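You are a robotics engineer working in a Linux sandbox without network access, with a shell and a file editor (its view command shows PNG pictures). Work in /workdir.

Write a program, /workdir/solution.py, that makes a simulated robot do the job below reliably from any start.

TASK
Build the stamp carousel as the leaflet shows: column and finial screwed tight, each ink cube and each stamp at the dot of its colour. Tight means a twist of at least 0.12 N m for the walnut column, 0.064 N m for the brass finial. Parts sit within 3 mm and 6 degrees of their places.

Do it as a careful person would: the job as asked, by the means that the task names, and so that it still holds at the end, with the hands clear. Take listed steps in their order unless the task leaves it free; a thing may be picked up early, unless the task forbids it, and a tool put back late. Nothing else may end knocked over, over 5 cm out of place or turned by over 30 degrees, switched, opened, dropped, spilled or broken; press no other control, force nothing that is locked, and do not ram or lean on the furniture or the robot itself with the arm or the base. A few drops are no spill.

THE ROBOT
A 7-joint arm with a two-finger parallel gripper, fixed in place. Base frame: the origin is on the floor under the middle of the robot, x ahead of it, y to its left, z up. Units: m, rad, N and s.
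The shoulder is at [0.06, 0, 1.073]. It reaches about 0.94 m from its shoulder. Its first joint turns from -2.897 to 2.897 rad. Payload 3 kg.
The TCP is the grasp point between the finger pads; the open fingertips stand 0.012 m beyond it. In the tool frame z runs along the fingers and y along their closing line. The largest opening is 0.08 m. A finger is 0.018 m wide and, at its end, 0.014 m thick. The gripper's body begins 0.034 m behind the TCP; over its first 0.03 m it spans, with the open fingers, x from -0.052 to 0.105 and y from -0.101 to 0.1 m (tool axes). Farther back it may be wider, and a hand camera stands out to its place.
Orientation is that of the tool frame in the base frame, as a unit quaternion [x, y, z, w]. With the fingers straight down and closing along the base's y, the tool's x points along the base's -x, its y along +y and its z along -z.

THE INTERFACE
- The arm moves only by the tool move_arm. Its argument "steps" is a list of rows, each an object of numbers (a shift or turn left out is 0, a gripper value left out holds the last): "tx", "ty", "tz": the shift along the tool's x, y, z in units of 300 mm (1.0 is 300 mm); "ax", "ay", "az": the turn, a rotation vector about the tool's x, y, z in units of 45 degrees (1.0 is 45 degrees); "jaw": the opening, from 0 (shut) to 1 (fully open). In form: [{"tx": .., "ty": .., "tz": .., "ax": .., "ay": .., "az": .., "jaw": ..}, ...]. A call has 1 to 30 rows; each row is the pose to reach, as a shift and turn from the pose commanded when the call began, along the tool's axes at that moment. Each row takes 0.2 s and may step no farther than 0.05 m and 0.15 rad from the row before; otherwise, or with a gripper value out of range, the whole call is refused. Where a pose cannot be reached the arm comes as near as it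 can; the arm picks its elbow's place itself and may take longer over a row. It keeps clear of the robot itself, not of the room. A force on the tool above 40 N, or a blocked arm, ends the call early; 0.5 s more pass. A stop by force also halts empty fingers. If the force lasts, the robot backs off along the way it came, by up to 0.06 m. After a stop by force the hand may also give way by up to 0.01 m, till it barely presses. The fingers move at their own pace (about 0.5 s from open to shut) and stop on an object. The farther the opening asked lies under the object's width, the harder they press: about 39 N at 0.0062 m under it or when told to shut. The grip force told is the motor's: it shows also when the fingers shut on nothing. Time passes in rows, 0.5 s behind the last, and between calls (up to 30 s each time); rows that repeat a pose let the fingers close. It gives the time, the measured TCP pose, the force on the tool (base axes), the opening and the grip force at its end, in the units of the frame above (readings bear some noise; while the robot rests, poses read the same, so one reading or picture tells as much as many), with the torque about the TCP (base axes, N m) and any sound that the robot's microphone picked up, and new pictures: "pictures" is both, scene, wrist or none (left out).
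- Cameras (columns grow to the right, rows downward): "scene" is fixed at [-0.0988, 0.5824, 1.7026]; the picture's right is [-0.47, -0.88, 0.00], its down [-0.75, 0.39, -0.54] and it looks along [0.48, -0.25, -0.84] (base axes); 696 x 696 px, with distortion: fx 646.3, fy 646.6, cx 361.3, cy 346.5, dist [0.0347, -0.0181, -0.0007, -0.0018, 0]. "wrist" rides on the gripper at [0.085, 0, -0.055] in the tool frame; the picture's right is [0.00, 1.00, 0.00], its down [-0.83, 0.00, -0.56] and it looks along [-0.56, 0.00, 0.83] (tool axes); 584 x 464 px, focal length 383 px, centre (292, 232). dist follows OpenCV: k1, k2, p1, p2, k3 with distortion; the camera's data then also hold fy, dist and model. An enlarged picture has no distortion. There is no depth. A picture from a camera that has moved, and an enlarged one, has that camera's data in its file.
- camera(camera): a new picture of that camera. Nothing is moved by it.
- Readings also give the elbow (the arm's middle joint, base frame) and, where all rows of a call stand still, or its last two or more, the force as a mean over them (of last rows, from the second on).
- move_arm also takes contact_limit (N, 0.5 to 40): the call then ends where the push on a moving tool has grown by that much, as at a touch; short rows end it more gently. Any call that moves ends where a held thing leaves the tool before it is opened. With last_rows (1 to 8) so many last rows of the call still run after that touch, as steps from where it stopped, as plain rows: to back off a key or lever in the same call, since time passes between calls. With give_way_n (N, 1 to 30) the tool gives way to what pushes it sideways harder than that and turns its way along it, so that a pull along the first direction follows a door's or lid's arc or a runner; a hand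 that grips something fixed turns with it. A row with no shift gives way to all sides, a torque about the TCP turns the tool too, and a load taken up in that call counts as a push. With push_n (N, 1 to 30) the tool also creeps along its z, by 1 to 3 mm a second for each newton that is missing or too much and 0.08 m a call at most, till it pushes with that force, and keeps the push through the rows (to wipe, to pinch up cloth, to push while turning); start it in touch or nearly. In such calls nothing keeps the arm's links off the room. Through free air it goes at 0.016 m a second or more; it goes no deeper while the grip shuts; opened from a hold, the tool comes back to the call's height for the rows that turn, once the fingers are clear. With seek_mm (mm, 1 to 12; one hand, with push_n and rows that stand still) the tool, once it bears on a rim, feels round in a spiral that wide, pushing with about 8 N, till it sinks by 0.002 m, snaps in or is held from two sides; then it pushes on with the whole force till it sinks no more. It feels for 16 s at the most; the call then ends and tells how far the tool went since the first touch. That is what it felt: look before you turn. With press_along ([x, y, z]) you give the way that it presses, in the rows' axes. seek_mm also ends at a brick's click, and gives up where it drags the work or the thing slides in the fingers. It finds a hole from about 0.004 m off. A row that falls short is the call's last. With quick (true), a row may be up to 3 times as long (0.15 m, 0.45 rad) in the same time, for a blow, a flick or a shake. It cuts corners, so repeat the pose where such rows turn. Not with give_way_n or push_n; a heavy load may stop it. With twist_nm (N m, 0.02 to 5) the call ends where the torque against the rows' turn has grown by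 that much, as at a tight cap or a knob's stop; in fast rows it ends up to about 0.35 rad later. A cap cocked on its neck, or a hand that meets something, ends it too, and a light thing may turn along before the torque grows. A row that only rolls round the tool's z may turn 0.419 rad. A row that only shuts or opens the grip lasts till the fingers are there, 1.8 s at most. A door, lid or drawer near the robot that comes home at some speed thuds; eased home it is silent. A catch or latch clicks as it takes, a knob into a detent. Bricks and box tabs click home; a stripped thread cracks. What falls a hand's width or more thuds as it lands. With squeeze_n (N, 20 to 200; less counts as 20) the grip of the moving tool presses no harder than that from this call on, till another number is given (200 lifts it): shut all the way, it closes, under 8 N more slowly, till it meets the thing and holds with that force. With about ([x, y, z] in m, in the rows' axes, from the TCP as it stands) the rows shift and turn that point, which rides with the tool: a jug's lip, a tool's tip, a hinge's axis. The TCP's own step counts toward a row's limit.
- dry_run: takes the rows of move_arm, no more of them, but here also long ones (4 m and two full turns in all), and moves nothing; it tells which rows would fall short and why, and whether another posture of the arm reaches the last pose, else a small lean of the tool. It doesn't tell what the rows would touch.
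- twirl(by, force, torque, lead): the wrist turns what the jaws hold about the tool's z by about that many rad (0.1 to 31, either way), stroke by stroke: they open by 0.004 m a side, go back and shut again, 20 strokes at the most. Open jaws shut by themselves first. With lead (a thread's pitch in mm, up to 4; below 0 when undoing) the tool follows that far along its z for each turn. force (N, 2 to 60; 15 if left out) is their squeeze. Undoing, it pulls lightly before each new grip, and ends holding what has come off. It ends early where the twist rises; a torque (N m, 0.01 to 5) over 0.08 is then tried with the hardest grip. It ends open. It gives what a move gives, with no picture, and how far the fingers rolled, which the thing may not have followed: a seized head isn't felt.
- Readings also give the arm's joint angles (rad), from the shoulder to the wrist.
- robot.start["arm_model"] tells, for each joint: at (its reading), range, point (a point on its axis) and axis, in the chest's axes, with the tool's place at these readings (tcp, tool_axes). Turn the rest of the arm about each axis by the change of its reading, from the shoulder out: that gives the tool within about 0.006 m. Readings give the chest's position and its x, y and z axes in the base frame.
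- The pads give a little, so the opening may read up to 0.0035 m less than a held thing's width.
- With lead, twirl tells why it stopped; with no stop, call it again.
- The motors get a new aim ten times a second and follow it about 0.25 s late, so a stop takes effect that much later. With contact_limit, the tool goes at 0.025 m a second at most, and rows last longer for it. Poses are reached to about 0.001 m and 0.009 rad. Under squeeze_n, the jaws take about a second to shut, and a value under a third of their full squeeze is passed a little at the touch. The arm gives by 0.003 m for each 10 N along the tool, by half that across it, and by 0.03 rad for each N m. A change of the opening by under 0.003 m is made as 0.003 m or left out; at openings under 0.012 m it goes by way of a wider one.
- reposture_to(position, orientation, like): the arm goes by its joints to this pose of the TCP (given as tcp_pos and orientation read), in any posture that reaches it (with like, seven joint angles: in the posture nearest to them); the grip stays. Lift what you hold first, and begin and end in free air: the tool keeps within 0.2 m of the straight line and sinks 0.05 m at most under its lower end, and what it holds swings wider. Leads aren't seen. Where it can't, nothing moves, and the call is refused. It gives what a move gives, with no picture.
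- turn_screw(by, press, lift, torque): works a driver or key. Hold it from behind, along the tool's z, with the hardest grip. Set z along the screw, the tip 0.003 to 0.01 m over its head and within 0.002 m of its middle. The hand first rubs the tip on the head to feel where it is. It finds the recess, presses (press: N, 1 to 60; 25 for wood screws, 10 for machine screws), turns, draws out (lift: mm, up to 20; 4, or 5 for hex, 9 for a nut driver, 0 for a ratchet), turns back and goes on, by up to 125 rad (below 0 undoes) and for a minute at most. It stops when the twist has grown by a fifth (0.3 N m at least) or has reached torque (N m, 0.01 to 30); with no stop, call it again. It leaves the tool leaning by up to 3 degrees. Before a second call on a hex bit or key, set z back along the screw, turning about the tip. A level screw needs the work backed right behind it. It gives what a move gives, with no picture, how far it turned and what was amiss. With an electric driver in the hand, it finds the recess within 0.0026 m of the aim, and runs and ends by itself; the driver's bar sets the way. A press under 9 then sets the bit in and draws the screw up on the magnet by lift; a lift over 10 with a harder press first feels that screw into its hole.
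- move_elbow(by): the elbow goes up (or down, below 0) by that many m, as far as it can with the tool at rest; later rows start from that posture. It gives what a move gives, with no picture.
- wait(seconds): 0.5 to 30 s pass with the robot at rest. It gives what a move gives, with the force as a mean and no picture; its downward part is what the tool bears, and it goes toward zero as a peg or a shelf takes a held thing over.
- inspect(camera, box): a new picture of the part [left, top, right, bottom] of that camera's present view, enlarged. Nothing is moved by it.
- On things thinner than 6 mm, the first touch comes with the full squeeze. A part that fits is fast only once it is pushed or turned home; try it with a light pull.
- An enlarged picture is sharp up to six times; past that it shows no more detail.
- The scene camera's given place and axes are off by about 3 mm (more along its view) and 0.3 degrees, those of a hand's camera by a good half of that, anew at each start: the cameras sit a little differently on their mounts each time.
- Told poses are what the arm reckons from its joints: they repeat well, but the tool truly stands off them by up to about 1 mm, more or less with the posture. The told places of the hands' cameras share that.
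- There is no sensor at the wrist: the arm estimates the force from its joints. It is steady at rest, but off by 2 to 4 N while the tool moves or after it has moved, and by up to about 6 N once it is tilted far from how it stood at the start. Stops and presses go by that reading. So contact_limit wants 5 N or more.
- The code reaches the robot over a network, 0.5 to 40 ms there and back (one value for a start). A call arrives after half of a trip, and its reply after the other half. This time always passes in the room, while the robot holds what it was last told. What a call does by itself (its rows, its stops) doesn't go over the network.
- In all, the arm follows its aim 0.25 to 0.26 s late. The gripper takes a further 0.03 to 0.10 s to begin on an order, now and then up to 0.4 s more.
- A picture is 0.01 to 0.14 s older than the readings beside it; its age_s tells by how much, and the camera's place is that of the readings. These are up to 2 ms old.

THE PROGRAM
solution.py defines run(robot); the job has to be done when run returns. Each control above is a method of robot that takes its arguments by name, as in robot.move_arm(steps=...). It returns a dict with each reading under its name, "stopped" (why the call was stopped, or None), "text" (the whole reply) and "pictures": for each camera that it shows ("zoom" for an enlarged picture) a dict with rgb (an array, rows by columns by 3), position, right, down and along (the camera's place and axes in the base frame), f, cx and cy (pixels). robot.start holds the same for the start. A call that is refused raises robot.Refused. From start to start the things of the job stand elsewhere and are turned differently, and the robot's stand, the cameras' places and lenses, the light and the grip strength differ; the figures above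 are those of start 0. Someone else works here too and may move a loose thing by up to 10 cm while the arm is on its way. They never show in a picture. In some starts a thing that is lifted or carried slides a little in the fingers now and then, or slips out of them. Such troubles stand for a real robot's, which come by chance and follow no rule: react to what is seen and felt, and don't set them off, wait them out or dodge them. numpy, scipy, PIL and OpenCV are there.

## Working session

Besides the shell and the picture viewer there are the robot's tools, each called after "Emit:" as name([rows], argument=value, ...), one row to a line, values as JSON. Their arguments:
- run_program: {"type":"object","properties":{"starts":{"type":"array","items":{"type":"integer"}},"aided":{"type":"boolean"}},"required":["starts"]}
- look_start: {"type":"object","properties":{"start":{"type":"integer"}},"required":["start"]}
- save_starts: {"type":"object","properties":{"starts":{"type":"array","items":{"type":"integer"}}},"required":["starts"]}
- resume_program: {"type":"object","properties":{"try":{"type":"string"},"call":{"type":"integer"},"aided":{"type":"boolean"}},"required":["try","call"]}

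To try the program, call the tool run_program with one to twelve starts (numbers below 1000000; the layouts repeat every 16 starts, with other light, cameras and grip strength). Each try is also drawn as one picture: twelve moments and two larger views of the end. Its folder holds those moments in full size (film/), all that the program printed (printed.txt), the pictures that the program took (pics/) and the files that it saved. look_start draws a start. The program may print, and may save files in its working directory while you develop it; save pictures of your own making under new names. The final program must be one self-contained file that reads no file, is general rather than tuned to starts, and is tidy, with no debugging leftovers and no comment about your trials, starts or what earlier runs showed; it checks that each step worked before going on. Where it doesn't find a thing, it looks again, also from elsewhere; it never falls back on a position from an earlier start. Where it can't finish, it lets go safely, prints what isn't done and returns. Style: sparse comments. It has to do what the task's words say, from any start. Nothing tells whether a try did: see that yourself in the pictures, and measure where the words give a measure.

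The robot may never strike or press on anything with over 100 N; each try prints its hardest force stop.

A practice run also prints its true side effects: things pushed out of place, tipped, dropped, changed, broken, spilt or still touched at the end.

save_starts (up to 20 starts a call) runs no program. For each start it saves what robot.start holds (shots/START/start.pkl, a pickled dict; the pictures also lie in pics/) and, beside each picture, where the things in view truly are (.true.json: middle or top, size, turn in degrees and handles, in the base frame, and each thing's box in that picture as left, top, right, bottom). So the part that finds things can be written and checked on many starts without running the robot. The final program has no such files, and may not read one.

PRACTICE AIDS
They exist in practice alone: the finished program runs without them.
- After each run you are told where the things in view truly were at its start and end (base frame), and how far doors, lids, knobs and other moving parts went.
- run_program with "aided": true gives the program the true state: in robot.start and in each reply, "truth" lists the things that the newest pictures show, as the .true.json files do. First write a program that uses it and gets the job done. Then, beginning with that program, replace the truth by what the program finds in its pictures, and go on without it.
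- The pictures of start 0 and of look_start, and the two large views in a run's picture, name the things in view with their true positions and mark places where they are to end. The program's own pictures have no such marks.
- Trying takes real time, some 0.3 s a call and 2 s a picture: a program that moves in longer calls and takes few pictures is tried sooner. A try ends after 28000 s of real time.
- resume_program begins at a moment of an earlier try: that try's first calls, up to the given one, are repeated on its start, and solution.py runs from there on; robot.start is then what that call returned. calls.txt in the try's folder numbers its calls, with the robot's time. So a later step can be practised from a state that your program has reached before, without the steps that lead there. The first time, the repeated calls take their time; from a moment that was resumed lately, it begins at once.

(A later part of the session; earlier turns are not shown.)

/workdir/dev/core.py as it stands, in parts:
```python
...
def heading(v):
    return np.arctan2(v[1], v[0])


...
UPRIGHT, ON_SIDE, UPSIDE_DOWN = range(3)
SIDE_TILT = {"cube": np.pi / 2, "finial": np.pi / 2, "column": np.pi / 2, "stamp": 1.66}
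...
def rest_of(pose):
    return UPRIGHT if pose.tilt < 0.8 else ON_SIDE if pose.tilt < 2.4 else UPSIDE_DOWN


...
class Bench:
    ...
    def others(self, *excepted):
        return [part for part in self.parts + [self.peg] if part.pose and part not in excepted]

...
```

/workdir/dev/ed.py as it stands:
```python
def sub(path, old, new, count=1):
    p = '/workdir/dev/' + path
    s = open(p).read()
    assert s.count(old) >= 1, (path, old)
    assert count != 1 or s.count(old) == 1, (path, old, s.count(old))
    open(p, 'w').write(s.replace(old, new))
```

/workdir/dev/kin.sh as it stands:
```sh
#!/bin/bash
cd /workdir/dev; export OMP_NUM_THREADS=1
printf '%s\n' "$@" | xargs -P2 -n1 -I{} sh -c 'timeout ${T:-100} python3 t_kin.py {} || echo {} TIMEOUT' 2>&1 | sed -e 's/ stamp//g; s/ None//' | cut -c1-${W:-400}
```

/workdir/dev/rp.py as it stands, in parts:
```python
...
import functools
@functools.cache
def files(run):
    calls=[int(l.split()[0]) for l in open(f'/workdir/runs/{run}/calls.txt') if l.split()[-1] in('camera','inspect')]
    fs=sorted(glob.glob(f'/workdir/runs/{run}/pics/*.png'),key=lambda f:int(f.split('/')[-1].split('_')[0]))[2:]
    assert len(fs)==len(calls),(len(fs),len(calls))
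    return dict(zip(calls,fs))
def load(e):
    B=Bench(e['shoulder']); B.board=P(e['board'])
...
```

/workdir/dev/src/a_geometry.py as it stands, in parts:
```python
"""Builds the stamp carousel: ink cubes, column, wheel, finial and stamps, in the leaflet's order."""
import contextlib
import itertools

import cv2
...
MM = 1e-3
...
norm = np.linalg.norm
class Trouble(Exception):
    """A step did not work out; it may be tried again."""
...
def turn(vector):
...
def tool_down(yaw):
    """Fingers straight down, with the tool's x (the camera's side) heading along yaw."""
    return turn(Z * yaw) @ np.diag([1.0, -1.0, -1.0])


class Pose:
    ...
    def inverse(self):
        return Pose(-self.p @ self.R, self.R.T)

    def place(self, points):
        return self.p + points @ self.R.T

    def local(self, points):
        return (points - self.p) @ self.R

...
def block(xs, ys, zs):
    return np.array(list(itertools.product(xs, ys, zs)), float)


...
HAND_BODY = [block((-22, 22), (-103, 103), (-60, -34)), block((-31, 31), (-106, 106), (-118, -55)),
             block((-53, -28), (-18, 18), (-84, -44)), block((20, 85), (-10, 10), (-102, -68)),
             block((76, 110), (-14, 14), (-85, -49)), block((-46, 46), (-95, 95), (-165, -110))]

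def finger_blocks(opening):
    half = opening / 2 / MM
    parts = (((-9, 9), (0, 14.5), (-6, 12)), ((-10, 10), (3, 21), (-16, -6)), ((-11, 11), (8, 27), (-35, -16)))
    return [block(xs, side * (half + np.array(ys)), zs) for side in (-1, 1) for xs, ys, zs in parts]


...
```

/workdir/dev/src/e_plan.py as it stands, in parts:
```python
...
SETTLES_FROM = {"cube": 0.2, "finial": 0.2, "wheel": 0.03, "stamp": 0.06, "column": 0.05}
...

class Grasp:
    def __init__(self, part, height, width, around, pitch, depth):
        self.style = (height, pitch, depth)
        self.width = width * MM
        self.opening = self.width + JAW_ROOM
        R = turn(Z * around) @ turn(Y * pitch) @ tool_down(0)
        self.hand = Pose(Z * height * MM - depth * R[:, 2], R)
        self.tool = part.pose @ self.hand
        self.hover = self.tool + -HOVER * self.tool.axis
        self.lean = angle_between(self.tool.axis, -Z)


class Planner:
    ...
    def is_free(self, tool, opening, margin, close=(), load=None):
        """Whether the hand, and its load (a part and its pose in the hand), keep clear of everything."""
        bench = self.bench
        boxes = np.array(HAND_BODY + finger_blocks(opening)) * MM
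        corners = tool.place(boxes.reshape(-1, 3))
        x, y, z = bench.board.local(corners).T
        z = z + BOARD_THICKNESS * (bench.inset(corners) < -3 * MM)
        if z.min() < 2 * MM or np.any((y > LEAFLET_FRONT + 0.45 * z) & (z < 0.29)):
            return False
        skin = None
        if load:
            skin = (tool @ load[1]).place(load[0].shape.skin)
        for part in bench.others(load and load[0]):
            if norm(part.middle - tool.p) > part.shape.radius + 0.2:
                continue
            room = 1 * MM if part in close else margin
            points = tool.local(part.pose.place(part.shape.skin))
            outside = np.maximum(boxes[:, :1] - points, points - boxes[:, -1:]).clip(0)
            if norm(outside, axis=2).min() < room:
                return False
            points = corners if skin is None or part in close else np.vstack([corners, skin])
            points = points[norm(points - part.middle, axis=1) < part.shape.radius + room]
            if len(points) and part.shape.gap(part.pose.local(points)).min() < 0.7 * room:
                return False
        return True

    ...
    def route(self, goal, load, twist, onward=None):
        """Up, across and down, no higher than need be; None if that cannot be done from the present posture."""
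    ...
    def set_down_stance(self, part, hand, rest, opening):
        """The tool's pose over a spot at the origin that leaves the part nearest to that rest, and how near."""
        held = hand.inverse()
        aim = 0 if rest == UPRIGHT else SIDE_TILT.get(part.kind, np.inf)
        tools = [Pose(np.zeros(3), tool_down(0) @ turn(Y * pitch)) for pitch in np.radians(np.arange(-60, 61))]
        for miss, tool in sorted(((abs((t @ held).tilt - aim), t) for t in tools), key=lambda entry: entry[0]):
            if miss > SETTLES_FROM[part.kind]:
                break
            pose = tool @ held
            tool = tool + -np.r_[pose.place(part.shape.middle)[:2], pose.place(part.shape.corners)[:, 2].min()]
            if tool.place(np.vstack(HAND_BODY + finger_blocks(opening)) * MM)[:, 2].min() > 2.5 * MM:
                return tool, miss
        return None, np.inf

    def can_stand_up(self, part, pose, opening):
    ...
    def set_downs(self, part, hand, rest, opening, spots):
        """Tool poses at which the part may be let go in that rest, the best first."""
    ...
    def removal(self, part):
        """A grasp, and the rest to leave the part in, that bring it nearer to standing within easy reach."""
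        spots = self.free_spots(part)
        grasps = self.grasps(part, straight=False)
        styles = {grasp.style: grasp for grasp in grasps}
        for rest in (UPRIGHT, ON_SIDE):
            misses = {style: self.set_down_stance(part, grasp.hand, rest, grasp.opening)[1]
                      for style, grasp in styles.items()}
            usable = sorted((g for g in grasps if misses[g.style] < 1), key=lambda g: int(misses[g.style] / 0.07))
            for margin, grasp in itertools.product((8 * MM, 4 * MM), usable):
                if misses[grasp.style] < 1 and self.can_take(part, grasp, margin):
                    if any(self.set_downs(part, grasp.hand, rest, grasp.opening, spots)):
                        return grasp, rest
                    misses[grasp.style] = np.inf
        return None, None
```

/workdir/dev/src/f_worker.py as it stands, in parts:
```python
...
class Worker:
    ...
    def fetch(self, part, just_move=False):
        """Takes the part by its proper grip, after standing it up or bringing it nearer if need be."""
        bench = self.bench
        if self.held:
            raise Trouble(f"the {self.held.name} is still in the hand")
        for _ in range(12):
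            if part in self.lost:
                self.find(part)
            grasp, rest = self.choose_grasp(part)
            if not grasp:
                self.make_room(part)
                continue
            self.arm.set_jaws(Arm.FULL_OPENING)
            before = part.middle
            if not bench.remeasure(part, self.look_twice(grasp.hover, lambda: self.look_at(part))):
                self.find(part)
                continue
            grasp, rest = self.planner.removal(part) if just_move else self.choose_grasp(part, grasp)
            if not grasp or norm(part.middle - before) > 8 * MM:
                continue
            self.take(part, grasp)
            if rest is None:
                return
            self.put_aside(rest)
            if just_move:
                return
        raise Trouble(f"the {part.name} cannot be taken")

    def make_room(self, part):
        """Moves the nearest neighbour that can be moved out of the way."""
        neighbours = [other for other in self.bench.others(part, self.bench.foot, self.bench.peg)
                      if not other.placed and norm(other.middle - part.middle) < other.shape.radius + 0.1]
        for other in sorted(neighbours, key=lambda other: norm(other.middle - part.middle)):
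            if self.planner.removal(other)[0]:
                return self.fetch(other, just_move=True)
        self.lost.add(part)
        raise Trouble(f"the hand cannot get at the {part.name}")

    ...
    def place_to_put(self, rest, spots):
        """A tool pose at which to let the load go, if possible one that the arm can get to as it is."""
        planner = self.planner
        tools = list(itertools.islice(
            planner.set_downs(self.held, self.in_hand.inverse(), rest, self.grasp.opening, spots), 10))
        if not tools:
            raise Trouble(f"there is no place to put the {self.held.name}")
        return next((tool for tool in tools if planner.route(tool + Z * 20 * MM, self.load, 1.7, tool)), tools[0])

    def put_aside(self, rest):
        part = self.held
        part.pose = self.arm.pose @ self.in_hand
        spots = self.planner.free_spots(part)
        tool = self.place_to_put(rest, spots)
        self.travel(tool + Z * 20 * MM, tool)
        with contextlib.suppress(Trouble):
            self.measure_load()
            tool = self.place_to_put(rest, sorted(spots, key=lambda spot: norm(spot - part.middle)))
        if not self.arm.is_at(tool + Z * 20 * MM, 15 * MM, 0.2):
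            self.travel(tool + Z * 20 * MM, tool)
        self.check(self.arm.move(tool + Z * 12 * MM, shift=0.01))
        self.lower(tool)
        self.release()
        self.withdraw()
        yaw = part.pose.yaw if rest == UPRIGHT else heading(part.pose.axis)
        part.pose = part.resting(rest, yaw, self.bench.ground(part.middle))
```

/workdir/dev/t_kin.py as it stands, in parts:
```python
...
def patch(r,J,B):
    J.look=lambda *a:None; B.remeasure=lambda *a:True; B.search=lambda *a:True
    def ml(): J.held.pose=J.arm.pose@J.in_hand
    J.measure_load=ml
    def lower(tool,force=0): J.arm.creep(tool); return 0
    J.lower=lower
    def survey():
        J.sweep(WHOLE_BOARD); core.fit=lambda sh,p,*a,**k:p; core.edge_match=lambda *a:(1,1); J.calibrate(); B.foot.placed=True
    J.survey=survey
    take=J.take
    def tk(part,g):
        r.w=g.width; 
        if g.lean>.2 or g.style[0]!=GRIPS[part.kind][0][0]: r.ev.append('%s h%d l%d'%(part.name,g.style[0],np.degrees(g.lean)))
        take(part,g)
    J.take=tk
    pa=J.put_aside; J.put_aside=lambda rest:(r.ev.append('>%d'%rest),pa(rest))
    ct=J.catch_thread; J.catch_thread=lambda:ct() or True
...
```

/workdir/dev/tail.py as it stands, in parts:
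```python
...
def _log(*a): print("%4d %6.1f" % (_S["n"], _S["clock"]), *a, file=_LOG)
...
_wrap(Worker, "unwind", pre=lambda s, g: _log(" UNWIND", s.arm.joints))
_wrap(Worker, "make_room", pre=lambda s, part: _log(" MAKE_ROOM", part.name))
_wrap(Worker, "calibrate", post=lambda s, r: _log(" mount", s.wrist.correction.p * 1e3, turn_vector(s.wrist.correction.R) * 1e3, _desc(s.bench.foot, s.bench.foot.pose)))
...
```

```bash
cd /workdir/dev && python3 - <<'EOF'
from ed import sub
E,F='src/e_plan.py','src/f_worker.py'
sub(E,'''        tools = [Pose(np.zeros(3), tool_down(0) @ turn(Y * pitch)) for pitch in np.radians(np.arange(-60, 61))]
        for miss, tool in sorted(((abs((t @ held).tilt - aim), t) for t in tools), key=lambda entry: entry[0]):
            if miss > SETTLES_FROM[part.kind]:
                break
            pose = tool @ held
            tool = tool + -np.r_[pose.place(part.shape.middle)[:2], pose.place(part.shape.corners)[:, 2].min()]
            if tool.place(np.vstack(HAND_BODY + finger_blocks(opening)) * MM)[:, 2].min() > 2.5 * MM:
                return tool, miss
        return None, np.inf
''','''        misses = abs(np.arccos(np.clip(STANCES[:, 2] @ held.axis, -1, 1)) - aim)
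        floors = (STANCES[:, 2] @ held.place(part.shape.corners).T).min(1)
        clearances = (STANCES[:, 2] @ hand_boxes(opening).reshape(-1, 3).T).min(1) - floors
        misses[clearances < 2.5 * MM] = np.inf
        best = misses.argmin()
        if misses[best] > SETTLES_FROM[part.kind]:
            return None, np.inf
        x, y, _ = STANCES[best] @ held.place(part.shape.middle)
        return Pose([-x, -y, -floors[best]], STANCES[best]), misses[best]
''')
sub(E,"        boxes = np.array(HAND_BODY + finger_blocks(opening)) * MM\n","        boxes = hand_boxes(opening)\n")
sub(E,"\n\nclass Grasp:","STANCES = np.array([tool_down(0) @ turn(Y * pitch) for pitch in np.radians(np.arange(-60, 61))])\n\n\nclass Grasp:")
sub('src/a_geometry.py','''def finger_blocks(opening):
    half = opening / 2 / MM
    parts = (((-9, 9), (0, 14.5), (-6, 12)), ((-10, 10), (3, 21), (-16, -6)), ((-11, 11), (8, 27), (-35, -16)))
    return [block(xs, side * (half + np.array(ys)), zs) for side in (-1, 1) for xs, ys, zs in parts]
''','''@functools.cache
def hand_boxes(opening):
    half = opening / 2 / MM
    parts = (((-9, 9), (0, 14.5), (-6, 12)), ((-10, 10), (3, 21), (-16, -6)), ((-11, 11), (8, 27), (-35, -16)))
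    fingers = [block(xs, np.sort(side * (half + np.array(ys))), zs) for side in (-1, 1) for xs, ys, zs in parts]
    return np.array(HAND_BODY + fingers) * MM
''')
sub('src/a_geometry.py',"import contextlib\n","import contextlib\nimport functools\n")
sub(E,'''            points = tool.local(part.pose.place(part.shape.skin))
            outside = np.maximum(boxes[:, :1] - points, points - boxes[:, -1:]).clip(0)
            if norm(outside, axis=2).min() < room:
                return False
''','''            near = boxes[distances(boxes, tool.local(part.middle))[:, 0] < part.shape.radius + room]
            if len(near) and distances(near, tool.local(part.pose.place(part.shape.skin))).min() < room:
                return False
''')
sub(E,"\n\nclass Grasp:",'''

def distances(boxes, points):
    return norm(np.maximum(boxes[:, :1] - points, points - boxes[:, -1:]).clip(0), axis=2)


class Grasp:''')
sub(F,'''        planner = self.planner
        tools = list(itertools.islice(
            planner.set_downs(self.held, self.in_hand.inverse(), rest, self.grasp.opening, spots), 10))
        if not tools:
            raise Trouble(f"there is no place to put the {self.held.name}")
        return next((tool for tool in tools if planner.route(tool + Z * 20 * MM, self.load, 1.7, tool)), tools[0])
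''','''        tools, best = self.planner.set_downs(self.held, self.in_hand.inverse(), rest, self.grasp.opening, spots), None
        for tool in itertools.islice(tools, 10):
            if self.planner.route(tool + Z * 20 * MM, self.load, 1.7, tool):
                return tool
            best = best or tool
        if not best:
            raise Trouble(f"there is no place to put the {self.held.name}")
        return best
''')
EOF
grep -n "finger_blocks" src/*; ./build.sh; T=180 W=700 ./kin.sh 3:9 14:6 12:11 1 14 11:8
```

```text
xargs: warning: options --max-args and --replace/-I/-i are mutually exclusive, ignoring previous --max-args value
14 6 22s 573 >0 >0 [walnut column rest1 r0.53] >0 walnut column h45 l2 >1 walnut column h75 l2 >1 walnut column h75 l30 >0 brass finial h8 l32 >1 U >1 brass finial h13 l50 >0 U [blue rest1 r0.57] >1 blue h53 l43 >0 [green rest1 r0.56] >1 green h53 l35 >0  
3 9 48s 1548 [black cube rest2 r0.58] >0 >0 >0 >0 >0 >0 >0 >0 >0 >0 >0 >0 >0 >0 >0 >0 >0 >0 >0 >0 >0 >0 >0 >0 U >0 >0 >0 >0 >0 >0 >0 >0 >0 >0 >0 >0 >0 >0 >0 >0 >0 >0 >0 >0 >0 >0 >0 >0 >0 >0 >0 >0 >0 >0 >0 >0 >0 >0 >0 >0 U >0 >0 >0 >0 >0 >0 >0 >0 >0 >0 >0 >0 [green cube rest2 r0.54] green cube h9 l24 >1 green cube h14 l50 >0 U [blue rest1 r0.74] >1 blue h53 l43 >0 >1 green h53 l35 >0 {'the black cube cannot be taken': 6} ['black cube']
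1 8s 430 green cube h14 l12 >0 >0 orange h7 l0 >1 orange h53 l43 >0 U*  
14 13s 448 >0 >0 brass finial h8 l32 >1 >1 brass finial h13 l50 >0 U U U  
12 11 53s 1573 [blue cube rest2 r0.64] >0 blue cube h9 l48 >1 blue cube h14 l54 >0 [green cube rest2 r0.50] >0 >0 >0 >0 >0 >0 >0 >0 >0 >0 >0 >0 >0 >0 >0 >0 >0 >0 >0 >0 >0 >0 >0 >0 U >0 >0 >0 >0 >0 >0 >0 >0 >0 >0 >0 >0 >0 >0 >0 >0 >0 >0 >0 >0 >0 >0 >0 >0 U >0 >0 >0 >0 >0 >0 >0 >0 >0 >0 >0 >0 >0 >0 >0 >0 >0 >0 >0 >0 >0 >0 >0 >0 U >0 [orange rest1 r0.62] >1 orange h53 l43 >0 pink h53 l12 >0 U {'the green cube cannot be taken': 6} ['green cube']
11 8 16s 514 [brass finial rest1 r0.63] >0 >1 brass finial h13 l50 >0 [pink rest1 r0.80] >1 pink h53 l43 >0 [purple rest1 r0.71] purple h7 l14 >1 purple h53 l43 >0 >0 U  
```

```bash
cd /workdir/dev && sed -i 's/xargs -P2 -n1 -I/xargs -P2 -I/' kin.sh && python3 - <<'EOF'
from ed import sub
E,F='src/e_plan.py','src/f_worker.py'
sub(E,"        aim = 0 if rest == UPRIGHT else SIDE_TILT.get(part.kind, np.inf)\n","        aim = (0, SIDE_TILT.get(part.kind, np.inf), np.pi)[rest]\n")
sub(E,"        for rest in (UPRIGHT, ON_SIDE):\n            misses","        for rest in range(max(rest_of(part.pose), ON_SIDE) + 1):\n            misses")
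sub(F,"        yaw = part.pose.yaw if rest == UPRIGHT else heading(part.pose.axis)\n","        yaw = heading(part.pose.axis) if rest == ON_SIDE else part.pose.yaw\n")
sub(F,'''        bench = self.bench
        if self.held:
            raise Trouble(f"the {self.held.name} is still in the hand")''','''        bench, moved = self.bench, []
        if self.held:
            raise Trouble(f"the {self.held.name} is still in the hand")''')
sub(F,"                self.make_room(part)\n","                moved.append(self.make_room(part, moved))\n")
sub(F,'''    def make_room(self, part):
        """Moves the nearest neighbour that can be moved out of the way."""
        neighbours = [other for other in self.bench.others(part, self.bench.foot, self.bench.peg)
''','''    def make_room(self, part, moved):
        """Moves one more neighbour out of the way, and returns it."""
        neighbours = [other for other in self.bench.others(part, self.bench.foot, self.bench.peg, *moved)
''')
sub(F,"                return self.fetch(other, just_move=True)\n","                self.fetch(other, just_move=True)\n                return other\n")
sub('tail.py','pre=lambda s, part: _log(" MAKE_ROOM"','pre=lambda s, part, m: _log(" MAKE_ROOM"')
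sub('t_kin.py',"    pa=J.put_aside;","    mr=J.make_room; J.make_room=lambda p,m:(r.ev.append('ROOM:'+p.name),mr(p,m))[1]\n    pa=J.put_aside;")
EOF
./build.sh; T=180 W=500 ./kin.sh 3:9 12:11 1 4 8 12 14 15 4:21 7:22 10:23 13:24 14:25 9:26
```

```text
3 9 12s 523 [black cube rest2 r0.58] ROOM:black cube >0 >2 black cube h9 l52 >1 black cube h14 l54 >0 [green cube rest2 r0.54] green cube h9 l24 >1 green cube h14 l50 >0 U [blue rest1 r0.74] >1 blue h53 l43 >0 >1 green h53 l35 >0  
12 11 12s 520 [blue cube rest2 r0.64] blue cube h9 l8 >2 blue cube h9 l52 >1 blue cube h14 l54 >0 [green cube rest2 r0.50] >2 green cube h9 l52 >1 green cube h14 l54 >0 U >0 [orange rest1 r0.62] >1 orange h53 l43 >0 pink h53 l12 >0  
4 7s 432 U >0 >0 U U >1 green h53 l35 >0 U  
1 8s 430 green cube h14 l12 >0 >0 orange h7 l0 >1 orange h53 l43 >0 U*  
8 7s 384 >0 >0 U  
12 9s 401 >0 >0 pink h53 l12 >0 U  
15 6s 386 >0 U >0 U U U*  
14 12s 448 >0 >0 brass finial h8 l32 >1 >1 brass finial h13 l50 >0 U U U  
4 21 13s 533 U >0 >0 [red cube rest2 r0.60] red cube h9 l24 >1 red cube h14 l54 >0 U U [purple rest1 r0.70] purple h53 l15 >1 purple h53 l35 >0 [blue rest1 r0.72] >1 blue h53 l43 >0 >1 green h53 l35 >0  
10 23 13s 488 >0 U [brass finial rest1 r0.62] brass finial h8 l18 >1 brass finial h13 l30 >0 [yellow rest1 r0.77] >1 yellow h53 l43 >0 pink h53 l12 >0 [green rest1 r0.69] green h53 l35 >0  
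13 24 14s 499 [blue cube rest2 r0.67] LIMIT[1.1 0.5 0.4 1.6 0.4 1.2 2.1] U blue cube h9 l32 >1 blue cube h14 l50 >0 [green cube rest1 r0.51] >1 U green cube h14 l54 >0 [purple rest1 r0.66] purple h7 l0 >1 U purple h53 l35 >0 >1 green h53 l43 >0  
14 25 18s 550 >0 [blue cube rest1 r0.54] >1 blue cube h14 l50 >0 >0 brass finial h8 l32 >1 >1 brass finial h13 l50 >0 U [orange rest1 r0.51] orange h7 l0 >1 orange h53 l43 >0 U U [green rest1 r0.52] >1 green h53 l43 >0 U  
9 26 9s 426 [red cube rest2 r0.52] red cube h9 l32 >1 red cube h14 l54 >0 U [walnut column rest1 r0.63] walnut column h75 l30 >0 U [green rest1 r0.57] green h53 l35 >0  
7 22 164s 1590 [black cube rest2 r0.52] >2 black cube h9 l24 >1 U black cube h14 l26 >0 >0 U [brass finial rest2 r0.56] >2 brass finial h8 l28 >1 >1 brass finial h13 l50 >0 U [blue rest1 r0.71] >1 >1 >1 >1 >1 >1 >1 >1 >1 >1 >1 >1 >1 >1 >1 >1 >1 >1 >1 >1 >1 >1 >1 >1 >1 >1 >1 >1 >1 >1 >1 >1 >1 >1 >1 >1 >1 >1 >1 >1 >1 >1 >1 >1 >1 >1 >1 >1 U >1 >1 >1 >1 >1 >1 >1 >1 >1 >1 >1 >1 >1 >1 >1 >1 >1 >1 >1 >1 >1 >1 >1 >1 {'the blue cannot be taken': 6} ['blue']
```

```bash
cd /workdir/dev; wc -l src/*.py; cat src/a_geometry.py src/b_arm.py
```

```text
  251 src/a_geometry.py
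  148 src/b_arm.py
  296 src/c_vision.py
  254 src/d_bench.py
  207 src/e_plan.py
  332 src/f_worker.py
  238 src/g_job.py
 1726 total
"""Builds the stamp carousel: ink cubes, column, wheel, finial and stamps, in the leaflet's order."""
import contextlib
import functools
import itertools

import cv2
import numpy as np
from scipy.spatial import ConvexHull
from scipy.spatial.transform import Rotation

MM = 1e-3
X, Y, Z = np.eye(3)
norm = np.linalg.norm


class Trouble(Exception):
    """A step did not work out; it may be tried again."""


# ---------------------------------------------------------------- geometry

def turn(vector):
    angle = norm(vector)
    if angle < 1e-12:
        return np.eye(3)
    x, y, z = np.asarray(vector) / angle
    k = np.array([[0, -z, y], [z, 0, -x], [-y, x, 0]])
    return np.eye(3) + np.sin(angle) * k + (1 - np.cos(angle)) * k @ k


def turn_vector(R):
    return Rotation.from_matrix(R).as_rotvec()


def unit(v):
    return v / (norm(v, axis=-1, keepdims=True) + 1e-12)


def angle_between(a, b):
    return np.arccos(np.clip(unit(a) @ unit(b), -1, 1))


def swing(a, b):
    """The least turn vector that takes direction a to direction b."""
    return unit(np.cross(a, b)) * angle_between(a, b)


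def wrap(angle, period=2 * np.pi):
    return (angle + period / 2) % period - period / 2


def heading(v):
    return np.arctan2(v[1], v[0])


def level(angle):
    return np.array([np.cos(angle), np.sin(angle), 0.0])


def tool_down(yaw):
    """Fingers straight down, with the tool's x (the camera's side) heading along yaw."""
    return turn(Z * yaw) @ np.diag([1.0, -1.0, -1.0])


class Pose:
    def __init__(self, p, R=None):
        self.p = np.array(p, float)
        self.R = np.eye(3) if R is None else R

    def __matmul__(self, other):
        return Pose(self.place(other.p), self.R @ other.R)

    def __add__(self, shift):
        return Pose(self.p + shift, self.R)

    def inverse(self):
        return Pose(-self.p @ self.R, self.R.T)

    def place(self, points):
        return self.p + points @ self.R.T

    def local(self, points):
        return (points - self.p) @ self.R

    def turned(self, vector, about):
        R = turn(vector)
        return Pose(about + R @ (self.p - about), R @ self.R)

    @property
    def axis(self):
        return self.R[:, 2]

    @property
    def yaw(self):
        return heading(self.R[:, 0])

    @property
    def tilt(self):
        return angle_between(self.axis, Z)


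# ---------------------------------------------------------------- shapes of the kit (in mm)

def ring(r, z, centre=(0, 0), n=36):
    a = np.arange(n) * 2 * np.pi / n
    return np.c_[centre[0] + r * np.cos(a), centre[1] + r * np.sin(a), np.full(n, z)]


def square(half, z, centre=(0, 0)):
    return np.array([(centre[0] + half * x, centre[1] + half * y, z) for x, y in ((1, 1), (-1, 1), (-1, -1), (1, -1))])


def lathe(*profile):
    return np.vstack([ring(r, z) for r, z in profile])


def block(xs, ys, zs):
    return np.array(list(itertools.product(xs, ys, zs)), float)


def closed(points):
    return np.vstack([points, points[:1]])


def along_line(line, spacing):
    """Evenly spaced points of a polyline, with its direction there."""
    length = np.r_[0, np.cumsum(norm(np.diff(line, axis=0), axis=1))]
    n = max(2, int(round(length[-1] / spacing)))
    at = (np.arange(n) + 0.5) * length[-1] / n
    i = np.clip(np.searchsorted(length, at) - 1, 0, len(line) - 2)
    direction = unit(line[i + 1] - line[i])
    return line[i] + direction * (at - length[i])[:, None], direction


class Shape:
    """Convex pieces, and the creases and printed edges that show on them."""

    def __init__(self, pieces, creases=(), spacing=2.0):
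        self.pieces = [piece * MM for piece in pieces]
        hulls = [ConvexHull(piece) for piece in self.pieces]
        self.planes = [np.unique(np.round(hull.equations, 6), axis=0) for hull in hulls]
        self.corners = np.vstack(self.pieces)
        low, high = self.corners.min(0), self.corners.max(0)
        self.middle = (low + high) / 2
        self.radius = norm(self.corners - self.middle, axis=1).max()
        lines = [along_line(line * MM, spacing * MM) for line in creases]
        self.creases = [np.vstack([line[k] for line in lines] + [np.zeros((0, 3))]) for k in (0, 1)]
        wires = np.vstack([self.corners] + [
            along_line(hull.points[pair], 4 * MM)[0]
            for hull in hulls for face in hull.simplices for pair in (face[:2], face[1:], face[::2])])
        self.skin = wires[np.unique(np.round(wires / (4 * MM)), axis=0, return_index=True)[1]]

    def gap(self, points):
        return np.min([(points @ planes[:, :3].T + planes[:, 3]).max(1) for planes in self.planes], axis=0)

    def hides(self, points, eye, shrink=0.3 * MM):
        """Which of the points lie behind or inside the shape, as seen from the eye."""
        hidden = np.zeros(len(points), bool)
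        for planes in self.planes:
            height = points @ planes[:, :3].T + planes[:, 3] + shrink
            slope = (eye - points) @ planes[:, :3].T
            at = -height / np.where(abs(slope) < 1e-12, 1e-12, slope)
            enters = np.where(slope < 0, at, 0).max(1)
            leaves = np.where(slope < 0, 1, at).min(1)
            hidden |= np.maximum(enters, 0) < np.minimum(leaves, 1)
        return hidden


def rings(*circles):
    return [closed(ring(r, z)) for r, z in circles]


def rounded_box(half, low, high, r):
    points = []
    for up, around in itertools.product(np.radians([0, 45, 90]), np.radians([0, 45, 90])):
        x, y = half - r + r * np.cos(up) * np.array([np.cos(around), np.sin(around)])
        rise = r * (1 - np.sin(up))
        points.append(block((-x, x), (-y, y), (low + rise, high - rise)))
    return np.unique(np.round(np.vstack(points), 6), axis=0)


RECESSES = [(44, 44), (-44, 44), (-44, -44), (44, -44)]
FOOT_TOP, RECESS_FLOOR, CUBE_HEIGHT = 18 * MM, 12.5 * MM, 21 * MM
COLUMN_SHOULDER, COLUMN_TOP, FINIAL_SEAT = 95 * MM, 125 * MM, 116.3 * MM
WHEEL_DISC, STAMP_RADIUS, KNOB_UNDERSIDE, STAMP_LIFT = 5 * MM, 60 * MM, 45.5 * MM, 14 * MM


def foot_shape():
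    slab = rounded_box(75, 0, 12.4, 2.5)
    bars = [(-72, -60.75), (-27.25, 27.25), (60.75, 72)]
    plate = [block(bar, (-72, 72), (12, 18)) for bar in bars] + [block((-72, 72), bar, (12, 18)) for bar in bars]
    creases = [closed(square(71.9, 18))]
    for centre in RECESSES:
        creases += [closed(square(16.75, 18, centre)), closed(ring(10.9, 12.6, centre))]
    return Shape([slab, *plate, lathe((4, 18), (4, 29), (2.9, 30))], creases, 3.0)


def wheel_shape():
    rim = np.radians(np.linspace(4.6, 55.4, 7))
    sector = [(79.6 * np.cos(a), 79.6 * np.sin(a)) for a in rim] + [(10.8, 6.25)]
    sector = np.array([(x, y, z) for x, y in sector for z in (0, 5)])
    notch = np.array([(73, 6.25, 5), (53, 6.25, 5), (53, -6.25, 5), (73, -6.25, 5)])
    pieces, creases = [lathe((53, 0), (53, 5)), lathe((15, 5), (15, 19), (14, 20))], rings((6.4, 20), (15, 5.1))
    for k in range(6):
        R = turn(Z * k * np.pi / 3)
        pieces.append(sector @ R.T)
        creases += [notch @ R.T, closed(ring(8.45, 5.2, (34, 0))) @ R.T]
    return Shape(pieces, creases, 2.5)


SHAPES = {
    "foot": foot_shape(),
    "wheel": wheel_shape(),
    "cube": Shape([rounded_box(16, 10, 21, 1.2), rounded_box(15.5, 0, 11, 1.0)],
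                  [closed(square(15.8, 20.2)), closed(square(16, 10.8))]),
    "stamp": Shape([lathe((16, 1), (16, 12), (5, 17)), lathe((5, 16), (5, 45)),
                    lathe((9, 44), (12, 47), (12, 58.5), (8, 64))], rings((16, 12), (5, 17), (8, 64))),
    "column": Shape([lathe((14, 0), (14, 4), (11, 7)), lathe((11, 6), (11, 89)), lathe((11, 88), (14, 92), (14, 95)),
                     lathe((6, 94), (6, 115), (4.5, 116.5)), lathe((3, 116), (3, 124), (2, 125))],
                    rings((14, 4), (14, 95), (6, 95), (6, 115))),
    "finial": Shape([lathe((9, 0), (13, 4), (13, 16), (8, 21))], rings((9, 0), (13, 4), (13, 16), (8, 21))),
    "peg": Shape([lathe((4, 0), (4, 13))]),
}
BOARD_HALF, BOARD_THICKNESS, MAT_HALF_WIDTH = np.array([380, 135]) * MM, 9 * MM, 130 * MM
LEAFLET_FRONT = 245 * MM


# ---------------------------------------------------------------- shape of the hand (tool frame, mm)

HAND_BODY = [block((-22, 22), (-103, 103), (-60, -34)), block((-31, 31), (-106, 106), (-118, -55)),
             block((-53, -28), (-18, 18), (-84, -44)), block((20, 85), (-10, 10), (-102, -68)),
             block((76, 110), (-14, 14), (-85, -49)), block((-46, 46), (-95, 95), (-165, -110))]


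@functools.cache
def hand_boxes(opening):
    half = opening / 2 / MM
    parts = (((-9, 9), (0, 14.5), (-6, 12)), ((-10, 10), (3, 21), (-16, -6)), ((-11, 11), (8, 27), (-35, -16)))
    fingers = [block(xs, np.sort(side * (half + np.array(ys))), zs) for side in (-1, 1) for xs, ys, zs in parts]
    return np.array(HAND_BODY + fingers) * MM


def finger_shape(opening):
    half = opening / 2 / MM
    pieces = []
    for side in (-1, 1):
        pad = block((-9.3, 9.3), side * (half + np.array([0.6, 15])), (-6, 12.3))
        arm = np.vstack([block((-10, 10), side * (half + np.array([7, 15])), [-5]),
                         block((-11.5, 11.5), side * (half + np.array([13, 28])), (-35, -24))])
        pieces += [pad, arm]
    return Shape(pieces)


# ---------------------------------------------------------------- the arm

STANDING_ROWS = 3  # let the arm come to rest
HANDY_YAW = 3.9  # of the tool against the arm's bearing, with the wrist in the middle of its range


class Chain:
    """The arm's kinematics. In its plain posture the elbow is on top and the wrist is not folded over."""
    PLAIN_LOW = np.array([-2.75, -1.6, -1, 0.62, -1.5, 0.1, -3.35])
    PLAIN_HIGH = np.array([2.75, 1.6, 1, 2.95, 1.5, 2.95, 1.8])

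    def __init__(self, start):
        model = start["arm_model"]
        chest = Pose(start["chest position"], np.array(start["chest axes"], float).T)
        self.at = np.array(model["at"])
        self.points = chest.place(np.array(model["point"]))
        self.axes = unit(np.array(model["axis"]) @ chest.R.T)
        self.tool = Pose(start["tcp_pos"], Rotation.from_quat(start["orientation"]).as_matrix())
        self.shoulder = self.points[0]
        self.low, self.high = np.array(model["range"]).T + [[0.06], [-0.06]]

    def forward(self, q):
        link, points, axes = Pose(np.zeros(3)), [], []
        for point, axis, change in zip(self.points, self.axes, q - self.at):
            points.append(link.place(point))
            axes.append(link.R @ axis)
            link = link.turned(axes[-1] * change, points[-1])
        return link @ self.tool, np.array(points), np.array(axes)

    def bearing(self, p):
        return heading(p - self.shoulder)

    def forearm(self, q):
        """Centres of balls that cover the forearm and the wrist."""
        _, points, axes = self.forward(q)
        line = points[3] + np.linspace(0.25, 1, 7)[:, None] * (points[5] - points[3])
        housing = points[6] + axes[6] * (axes[6] @ (points[5] - points[6]))
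        return np.vstack([line + 0.06 * axes[5], line - 0.06 * axes[5], housing])

    def reach(self, q, pose, free=slice(None)):
        """Joint angles for a tool pose, got by the least change of the free joints, as the arm itself does it."""
        q = np.array(q)
        for _ in range(30):
            tool, points, axes = self.forward(q)
            error = np.r_[pose.p - tool.p, 0.3 * turn_vector(pose.R @ tool.R.T)]
            if norm(error) < 1e-3:
                return q
            J = np.hstack([np.cross(axes, tool.p - points), 0.3 * axes]).T[:, free]
            step = J.T @ np.linalg.solve(J @ J.T + 1e-4 * np.eye(6), error)
            q[free] += step * min(1, 0.5 / abs(step).max())
            q[3] = max(q[3], self.PLAIN_LOW[3] - 0.08)
        return None

    def solve(self, pose):
        """Joint angles of the plain posture for a tool pose, or None if it is not comfortably within reach."""
        wrist = pose.p - 0.21 * pose.axis
        if not 0.2 < norm(wrist - self.shoulder) < 0.81:
            return None
        bearing = self.bearing(wrist)
        roll = wrap(bearing + np.pi - lean_and_yaw(pose.R)[1] + 0.8) - 0.8
        q = self.reach([bearing, 0.4, 0, 1.9, 0, 0.8, roll], pose, [0, 1, 3, 4, 5, 6])
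        return q if q is not None and np.all((self.PLAIN_LOW < q) & (q < self.PLAIN_HIGH)) else None


def lean_and_yaw(R):
    lean = swing(-Z, R[:, 2])
    return lean, heading(turn(-lean) @ R[:, 0])


def glide(a, b, yaw_hint=0.0, shift=0.04, angle=0.12):
    """Poses from a to b; of the ways round, the one whose change of yaw is nearest to the hint."""
    (lean_a, yaw_a), (lean_b, yaw_b) = lean_and_yaw(a.R), lean_and_yaw(b.R)
    change = yaw_hint + wrap(yaw_b - yaw_a - yaw_hint)
    n = int(max(norm(b.p - a.p) / shift, (abs(change) + norm(lean_b - lean_a)) / angle)) + 1
    return [Pose(a.p + (b.p - a.p) * t, turn(lean_a + (lean_b - lean_a) * t) @ tool_down(yaw_a + change * t))
            for t in np.arange(1, n + 1) / n]


class Arm:
    FULL_OPENING = 0.08

    def __init__(self, robot):
        self.robot = robot
        self.chain = Chain(robot.start)
        self.read(robot.start)

    def read(self, reply):
        self.reply = reply
        self.pose = Pose(reply["tcp_pos"], Rotation.from_quat(reply["orientation"]).as_matrix())
        self.joints = np.array(reply["joint angles"])
        self.opening = reply["opening"]
        self.grip = reply["gripper_force"]
        return reply["stopped"]

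    def is_at(self, pose, distance, angle):
        return norm(self.pose.p - pose.p) < distance and norm(turn_vector(pose.R @ self.pose.R.T)) < angle

    def follow(self, poses, opening=None, **options):
        """Runs through the poses; returns why the arm stopped early, if it did."""
        poses = glide(self.pose, poses[0], shift=0.049, angle=0.145)[:-1] + poses
        calls = -(-len(poses) // 22)
        size = -(-len(poses) // calls)
        for first in range(0, len(poses), size):
            rows = []
            for pose in poses[first:first + size]:
                step = self.pose.inverse() @ pose
                values = np.r_[step.p / 0.3, turn_vector(step.R) / (np.pi / 4)]
                rows.append(dict(zip(("tx", "ty", "tz", "ax", "ay", "az"), map(float, values))))
                if opening is not None:
                    rows[-1]["jaw"] = float(min(opening / self.FULL_OPENING, 1))
            stopped = self.read(self.robot.move_arm(steps=rows, pictures="none", **options))
            if stopped:
                return stopped
            if not self.is_at(poses[first:first + size][-1], 8 * MM, 0.05):
                return "the arm fell short"
        return None

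    def move(self, pose, shift=0.03, **options):
        return self.follow(glide(self.pose, pose, shift=shift) + [pose] * STANDING_ROWS, **options)

    def settle(self, pose):
        for share in (0.8, 0.6, 0.5, 0.5):
            if self.is_at(pose, 0.4 * MM, 0.006):
                break
            stopped = self.move(pose + (self.pose.p - pose.p) * (1 - share))
            if stopped:
                return stopped
        return None

    def creep(self, pose, limit=6, shift=2 * MM):
        """A slow, straight move that ends at a touch."""
        return self.follow(glide(self.pose, pose, shift=shift), contact_limit=limit)

    def set_jaws(self, opening):
        row = {"jaw": float(min(opening / self.FULL_OPENING, 1))}
        self.read(self.robot.move_arm(steps=[row, row], pictures="none"))

    def reposture(self, pose):
        return self.read(self.robot.reposture_to(
            position=pose.p.tolist(), orientation=Rotation.from_matrix(pose.R).as_quat().tolist(),
            like=self.chain.solve(pose).tolist()))

    def twirl(self, by, lead, torque):
        """Returns how far the fingers rolled, and whether they met that torque."""
        stopped = self.read(self.robot.twirl(by=by, lead=lead, torque=torque))
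        return abs(self.reply.get("fingers rolled", 0)), "torque asked for" in (stopped or "")
```

```bash
cd /workdir/dev; cat src/e_plan.py
```

```text
# ---------------------------------------------------------------- planning

GRIPS = {  # heights along a part's axis at which it may be gripped, with its width there; the first serves to fit it
    "cube": ((14, 32), (9, 32)), "finial": ((8, 26), (13, 26)), "wheel": ((13, 30),),
    "stamp": ((53, 24), (7, 32), (30, 10)), "column": ((104, 12), (75, 22), (45, 22))}
SETTLES_FROM = {"cube": 0.2, "finial": 0.2, "wheel": 0.03, "stamp": 0.06, "column": 0.05}
GRIP_DEPTH, JAW_ROOM, HOVER, FOREARM_RADIUS = 7 * MM, 13 * MM, 60 * MM, 78 * MM
STANCES = np.array([tool_down(0) @ turn(Y * pitch) for pitch in np.radians(np.arange(-60, 61))])


def distances(boxes, points):
    return norm(np.maximum(boxes[:, :1] - points, points - boxes[:, -1:]).clip(0), axis=2)


class Grasp:
    def __init__(self, part, height, width, around, pitch, depth):
        self.style = (height, pitch, depth)
        self.width = width * MM
        self.opening = self.width + JAW_ROOM
        R = turn(Z * around) @ turn(Y * pitch) @ tool_down(0)
        self.hand = Pose(Z * height * MM - depth * R[:, 2], R)
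        self.tool = part.pose @ self.hand
        self.hover = self.tool + -HOVER * self.tool.axis
        self.lean = angle_between(self.tool.axis, -Z)


class Planner:
    def __init__(self, bench, arm):
        self.bench, self.arm = bench, arm

    def is_free(self, tool, opening, margin, close=(), load=None):
        """Whether the hand, and its load (a part and its pose in the hand), keep clear of everything."""
        bench = self.bench
        boxes = hand_boxes(opening)
        corners = tool.place(boxes.reshape(-1, 3))
        x, y, z = bench.board.local(corners).T
        z = z + BOARD_THICKNESS * (bench.inset(corners) < -3 * MM)
        if z.min() < 2 * MM or np.any((y > LEAFLET_FRONT + 0.45 * z) & (z < 0.29)):
            return False
        skin = None
        if load:
            skin = (tool @ load[1]).place(load[0].shape.skin)
        for part in bench.others(load and load[0]):
            if norm(part.middle - tool.p) > part.shape.radius + 0.2:
                continue
            room = 1 * MM if part in close else margin
            near = boxes[distances(boxes, tool.local(part.middle))[:, 0] < part.shape.radius + room]
            if len(near) and distances(near, tool.local(part.pose.place(part.shape.skin))).min() < room:
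                return False
            points = corners if skin is None or part in close else np.vstack([corners, skin])
            points = points[norm(points - part.middle, axis=1) < part.shape.radius + room]
            if len(points) and part.shape.gap(part.pose.local(points)).min() < 0.7 * room:
                return False
        return True

    def is_forearm_free(self, q, load=None):
        balls = self.arm.chain.forearm(q)
        if balls[:, 2].min() < self.bench.board.p[2] + FOREARM_RADIUS:
            return False
        for part in self.bench.others(load and load[0]):
            near = balls[norm(balls - part.middle, axis=1) < part.shape.radius + FOREARM_RADIUS]
            if len(near) and norm(part.pose.local(near)[:, None] - part.shape.skin, axis=2).min() < FOREARM_RADIUS:
                return False
        return True

    def is_handy(self, tool, load=None):
        q = self.arm.chain.solve(tool)
        return q is not None and self.is_forearm_free(q, load)

    def can_stand(self, tool, opening, margin=10 * MM, load=None):
        return self.is_free(tool, opening, margin, (), load) and self.is_handy(tool, load)

    def can_work(self, tool, retreat, opening, margin, close=(), load=None):
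        """Whether the tool can get to a pose along a straight line, and back."""
        close = (self.bench.foot, self.bench.wheel, *close)
        return (all(self.is_free(tool + retreat * t, opening, margin, close, load) for t in (0, 0.25, 0.5, 1))
                and all(self.is_handy(tool + retreat * t, load) for t in (0, 1)))

    def can_follow(self, poses, load, twist):
        """Whether the joints stay within range from where they are, with the elbow twisted by no more than that."""
        chain, q = self.arm.chain, self.arm.joints
        low, high = np.minimum(chain.low, q - 0.02), np.maximum(chain.high, q + 0.02)
        was_free = False
        for pose in poses:
            q = chain.reach(q, pose)
            if q is None or np.any((q < low) | (q > high)):
                return False
            if self.is_forearm_free(q, load):
                was_free = True
            elif was_free:
                return False
        return was_free and abs(q[2]) < twist and abs(q[4]) < 1.8

    def awkwardness(self, tool):
        """How far the wrist is rolled from the middle of its range."""
        return abs(wrap(lean_and_yaw(tool.R)[1] - self.arm.chain.bearing(tool.p) - HANDY_YAW))

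    def route(self, goal, load, twist, onward=None):
        """Up, across and down, no higher than need be; None if that cannot be done from the present posture."""
        start, chain = self.arm.pose, self.arm.chain
        joints = chain.solve(goal)
        roll = 0 if joints is None else joints[6] - self.arm.joints[6] - 0.5 * (self.arm.joints[4] - joints[4])
        hint = wrap(chain.bearing(goal.p) - chain.bearing(start.p)) - roll
        shift, tries = 0.03 if load else 0.04, 0
        for z in np.clip(start.p[2], goal.p[2], goal.p[2] + 0.08) + np.r_[0:0.1:0.015, 0.12:0.3:0.04]:
            a, b = (pose + Z * max(z - pose.p[2], 0) for pose in (start, goal))
            if all(self.is_free(pose, self.arm.opening, 14 * MM, (), load) for pose in glide(a, b, hint, 0.02, 0.2)[:-1]):
                legs = [glide(start, a, shift=shift), glide(a, b, hint, shift), glide(b, goal, shift=shift)]
                if self.can_follow(sum(legs, []) + glide(goal, onward or goal), load, twist):
                    return list(itertools.compress(legs, (z - start.p[2] > 2 * MM, True, z - goal.p[2] > 2 * MM)))
                tries += 1
                if tries > 4:
                    break
        return None

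    def grasps(self, part, straight):
        """Ways to grip the part as it lies, the plainest first."""
        if part.kind == "cube":
            arounds = np.arange(4) * np.pi / 2
        else:
            arounds = heading(part.pose.R[2]) + np.arange(24) * np.pi / 12
        pitches = [0] if straight else np.radians(np.arange(-176, 184, 4))
        grips = GRIPS[part.kind][:1 if straight else None]
        depths = [GRIP_DEPTH] if straight else [GRIP_DEPTH, 9 * MM]
        ranked = []
        for (rank, (height, width)), around in itertools.product(enumerate(grips), arounds):
            roll = abs(part.pose.R[2] @ level(around + np.pi / 2))
            for pitch, depth in itertools.product(pitches, depths) if roll < 0.5 else ():
                if part.pose.R[2] @ (np.cos(pitch) * Z + np.sin(pitch) * level(around)) > 0.55:
                    grasp = Grasp(part, height, width, around, pitch, depth)
                    cost = grasp.lean + 2 * roll + 0.3 * rank + 100 * depth + 0.1 * self.awkwardness(grasp.tool)
                    ranked.append((cost, grasp))
        return [grasp for _, grasp in sorted(ranked, key=lambda entry: entry[0])]

    def can_take(self, part, grasp, margin):
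        return self.can_work(grasp.tool, grasp.hover.p - grasp.tool.p, grasp.opening, margin, [part])

    def straight_grasp(self, part, liking=None):
        if rest_of(part.pose) != UPRIGHT:
            return None
        grasps = self.grasps(part, straight=True)
        if liking:
            grasps.sort(key=lambda grasp: norm(grasp.tool.R - liking.tool.R) > 0.3)
        return next((grasp for margin in (8 * MM, 4 * MM) for grasp in grasps if self.can_take(part, grasp, margin)),
                    None)

    def free_spots(self, part):
        """Places on the mat with room all round, at a handy reach."""
        bench = self.bench
        spots = bench.board.place(block(np.arange(-0.32, 0.33, 0.02), np.arange(-0.08, 0.09, 0.02), [0]))
        room = np.full(len(spots), 0.1)
        for other in bench.others(part):
            skin = other.pose.place(other.shape.skin[::4])
            room = np.minimum(room, norm(spots[:, None, :2] - skin[:, :2], axis=2).min(1))
        reach = norm((spots - bench.shoulder)[:, :2], axis=1)
        cost = 0.1 * norm(spots - part.middle, axis=1) + 2 * (abs(reach - 0.56) - 0.13).clip(0) - room
        return [spots[i] for i in np.argsort(cost) if room[i] > 35 * MM][:24]

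    def set_down_stance(self, part, hand, rest, opening):
        """The tool's pose over a spot at the origin that leaves the part nearest to that rest, and how near."""
        held = hand.inverse()
        aim = (0, SIDE_TILT.get(part.kind, np.inf), np.pi)[rest]
        misses = abs(np.arccos(np.clip(STANCES[:, 2] @ held.axis, -1, 1)) - aim)
        floors = (STANCES[:, 2] @ held.place(part.shape.corners).T).min(1)
        clearances = (STANCES[:, 2] @ hand_boxes(opening).reshape(-1, 3).T).min(1) - floors
        misses[clearances < 2.5 * MM] = np.inf
        best = misses.argmin()
        if misses[best] > SETTLES_FROM[part.kind]:
            return None, np.inf
        x, y, _ = STANCES[best] @ held.place(part.shape.middle)
        return Pose([-x, -y, -floors[best]], STANCES[best]), misses[best]

    def can_stand_up(self, part, pose, opening):
        """Whether the hand could come slantwise at the top end of a part lying there."""
        R = tool_down(heading(pose.axis) + np.pi) @ turn(Y * 0.87)
        tool = Pose(pose.place(Z * GRIPS[part.kind][0][0] * MM) - 0.015 * R[:, 2], R)
        return self.can_work(tool, -tool.axis * 1.3 * HOVER, opening, 20 * MM, (), (part, tool.inverse() @ pose))

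    def set_downs(self, part, hand, rest, opening, spots):
        """Tool poses at which the part may be let go in that rest, the best first."""
        stance, _ = self.set_down_stance(part, hand, rest, opening)
        if stance is None:
            return
        load = (part, hand.inverse())
        for choosy, spot in itertools.product((True, False) if rest == ON_SIDE else (False,), spots):
            for tool in sorted((Pose(spot, turn(Z * k * np.pi / 6)) @ stance for k in range(12)), key=self.awkwardness):
                if (not choosy or self.can_stand_up(part, tool @ load[1], opening)) and all(
                        self.can_work(tool, way * HOVER, opening, 10 * MM, (), load) for way in (Z, -tool.axis)):
                    yield tool

    def removal(self, part):
        """A grasp, and the rest to leave the part in, that bring it nearer to standing within easy reach."""
        spots = self.free_spots(part)
        grasps = self.grasps(part, straight=False)
        styles = {grasp.style: grasp for grasp in grasps}
        for rest in range(max(rest_of(part.pose), ON_SIDE) + 1):
            misses = {style: self.set_down_stance(part, grasp.hand, rest, grasp.opening)[1]
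                      for style, grasp in styles.items()}
            usable = sorted((g for g in grasps if misses[g.style] < 1), key=lambda g: int(misses[g.style] / 0.07))
            for margin, grasp in itertools.product((8 * MM, 4 * MM), usable):
                if misses[grasp.style] < 1 and self.can_take(part, grasp, margin):
                    if any(self.set_downs(part, grasp.hand, rest, grasp.opening, spots)):
                        return grasp, rest
                    misses[grasp.style] = np.inf
        return None, None
```

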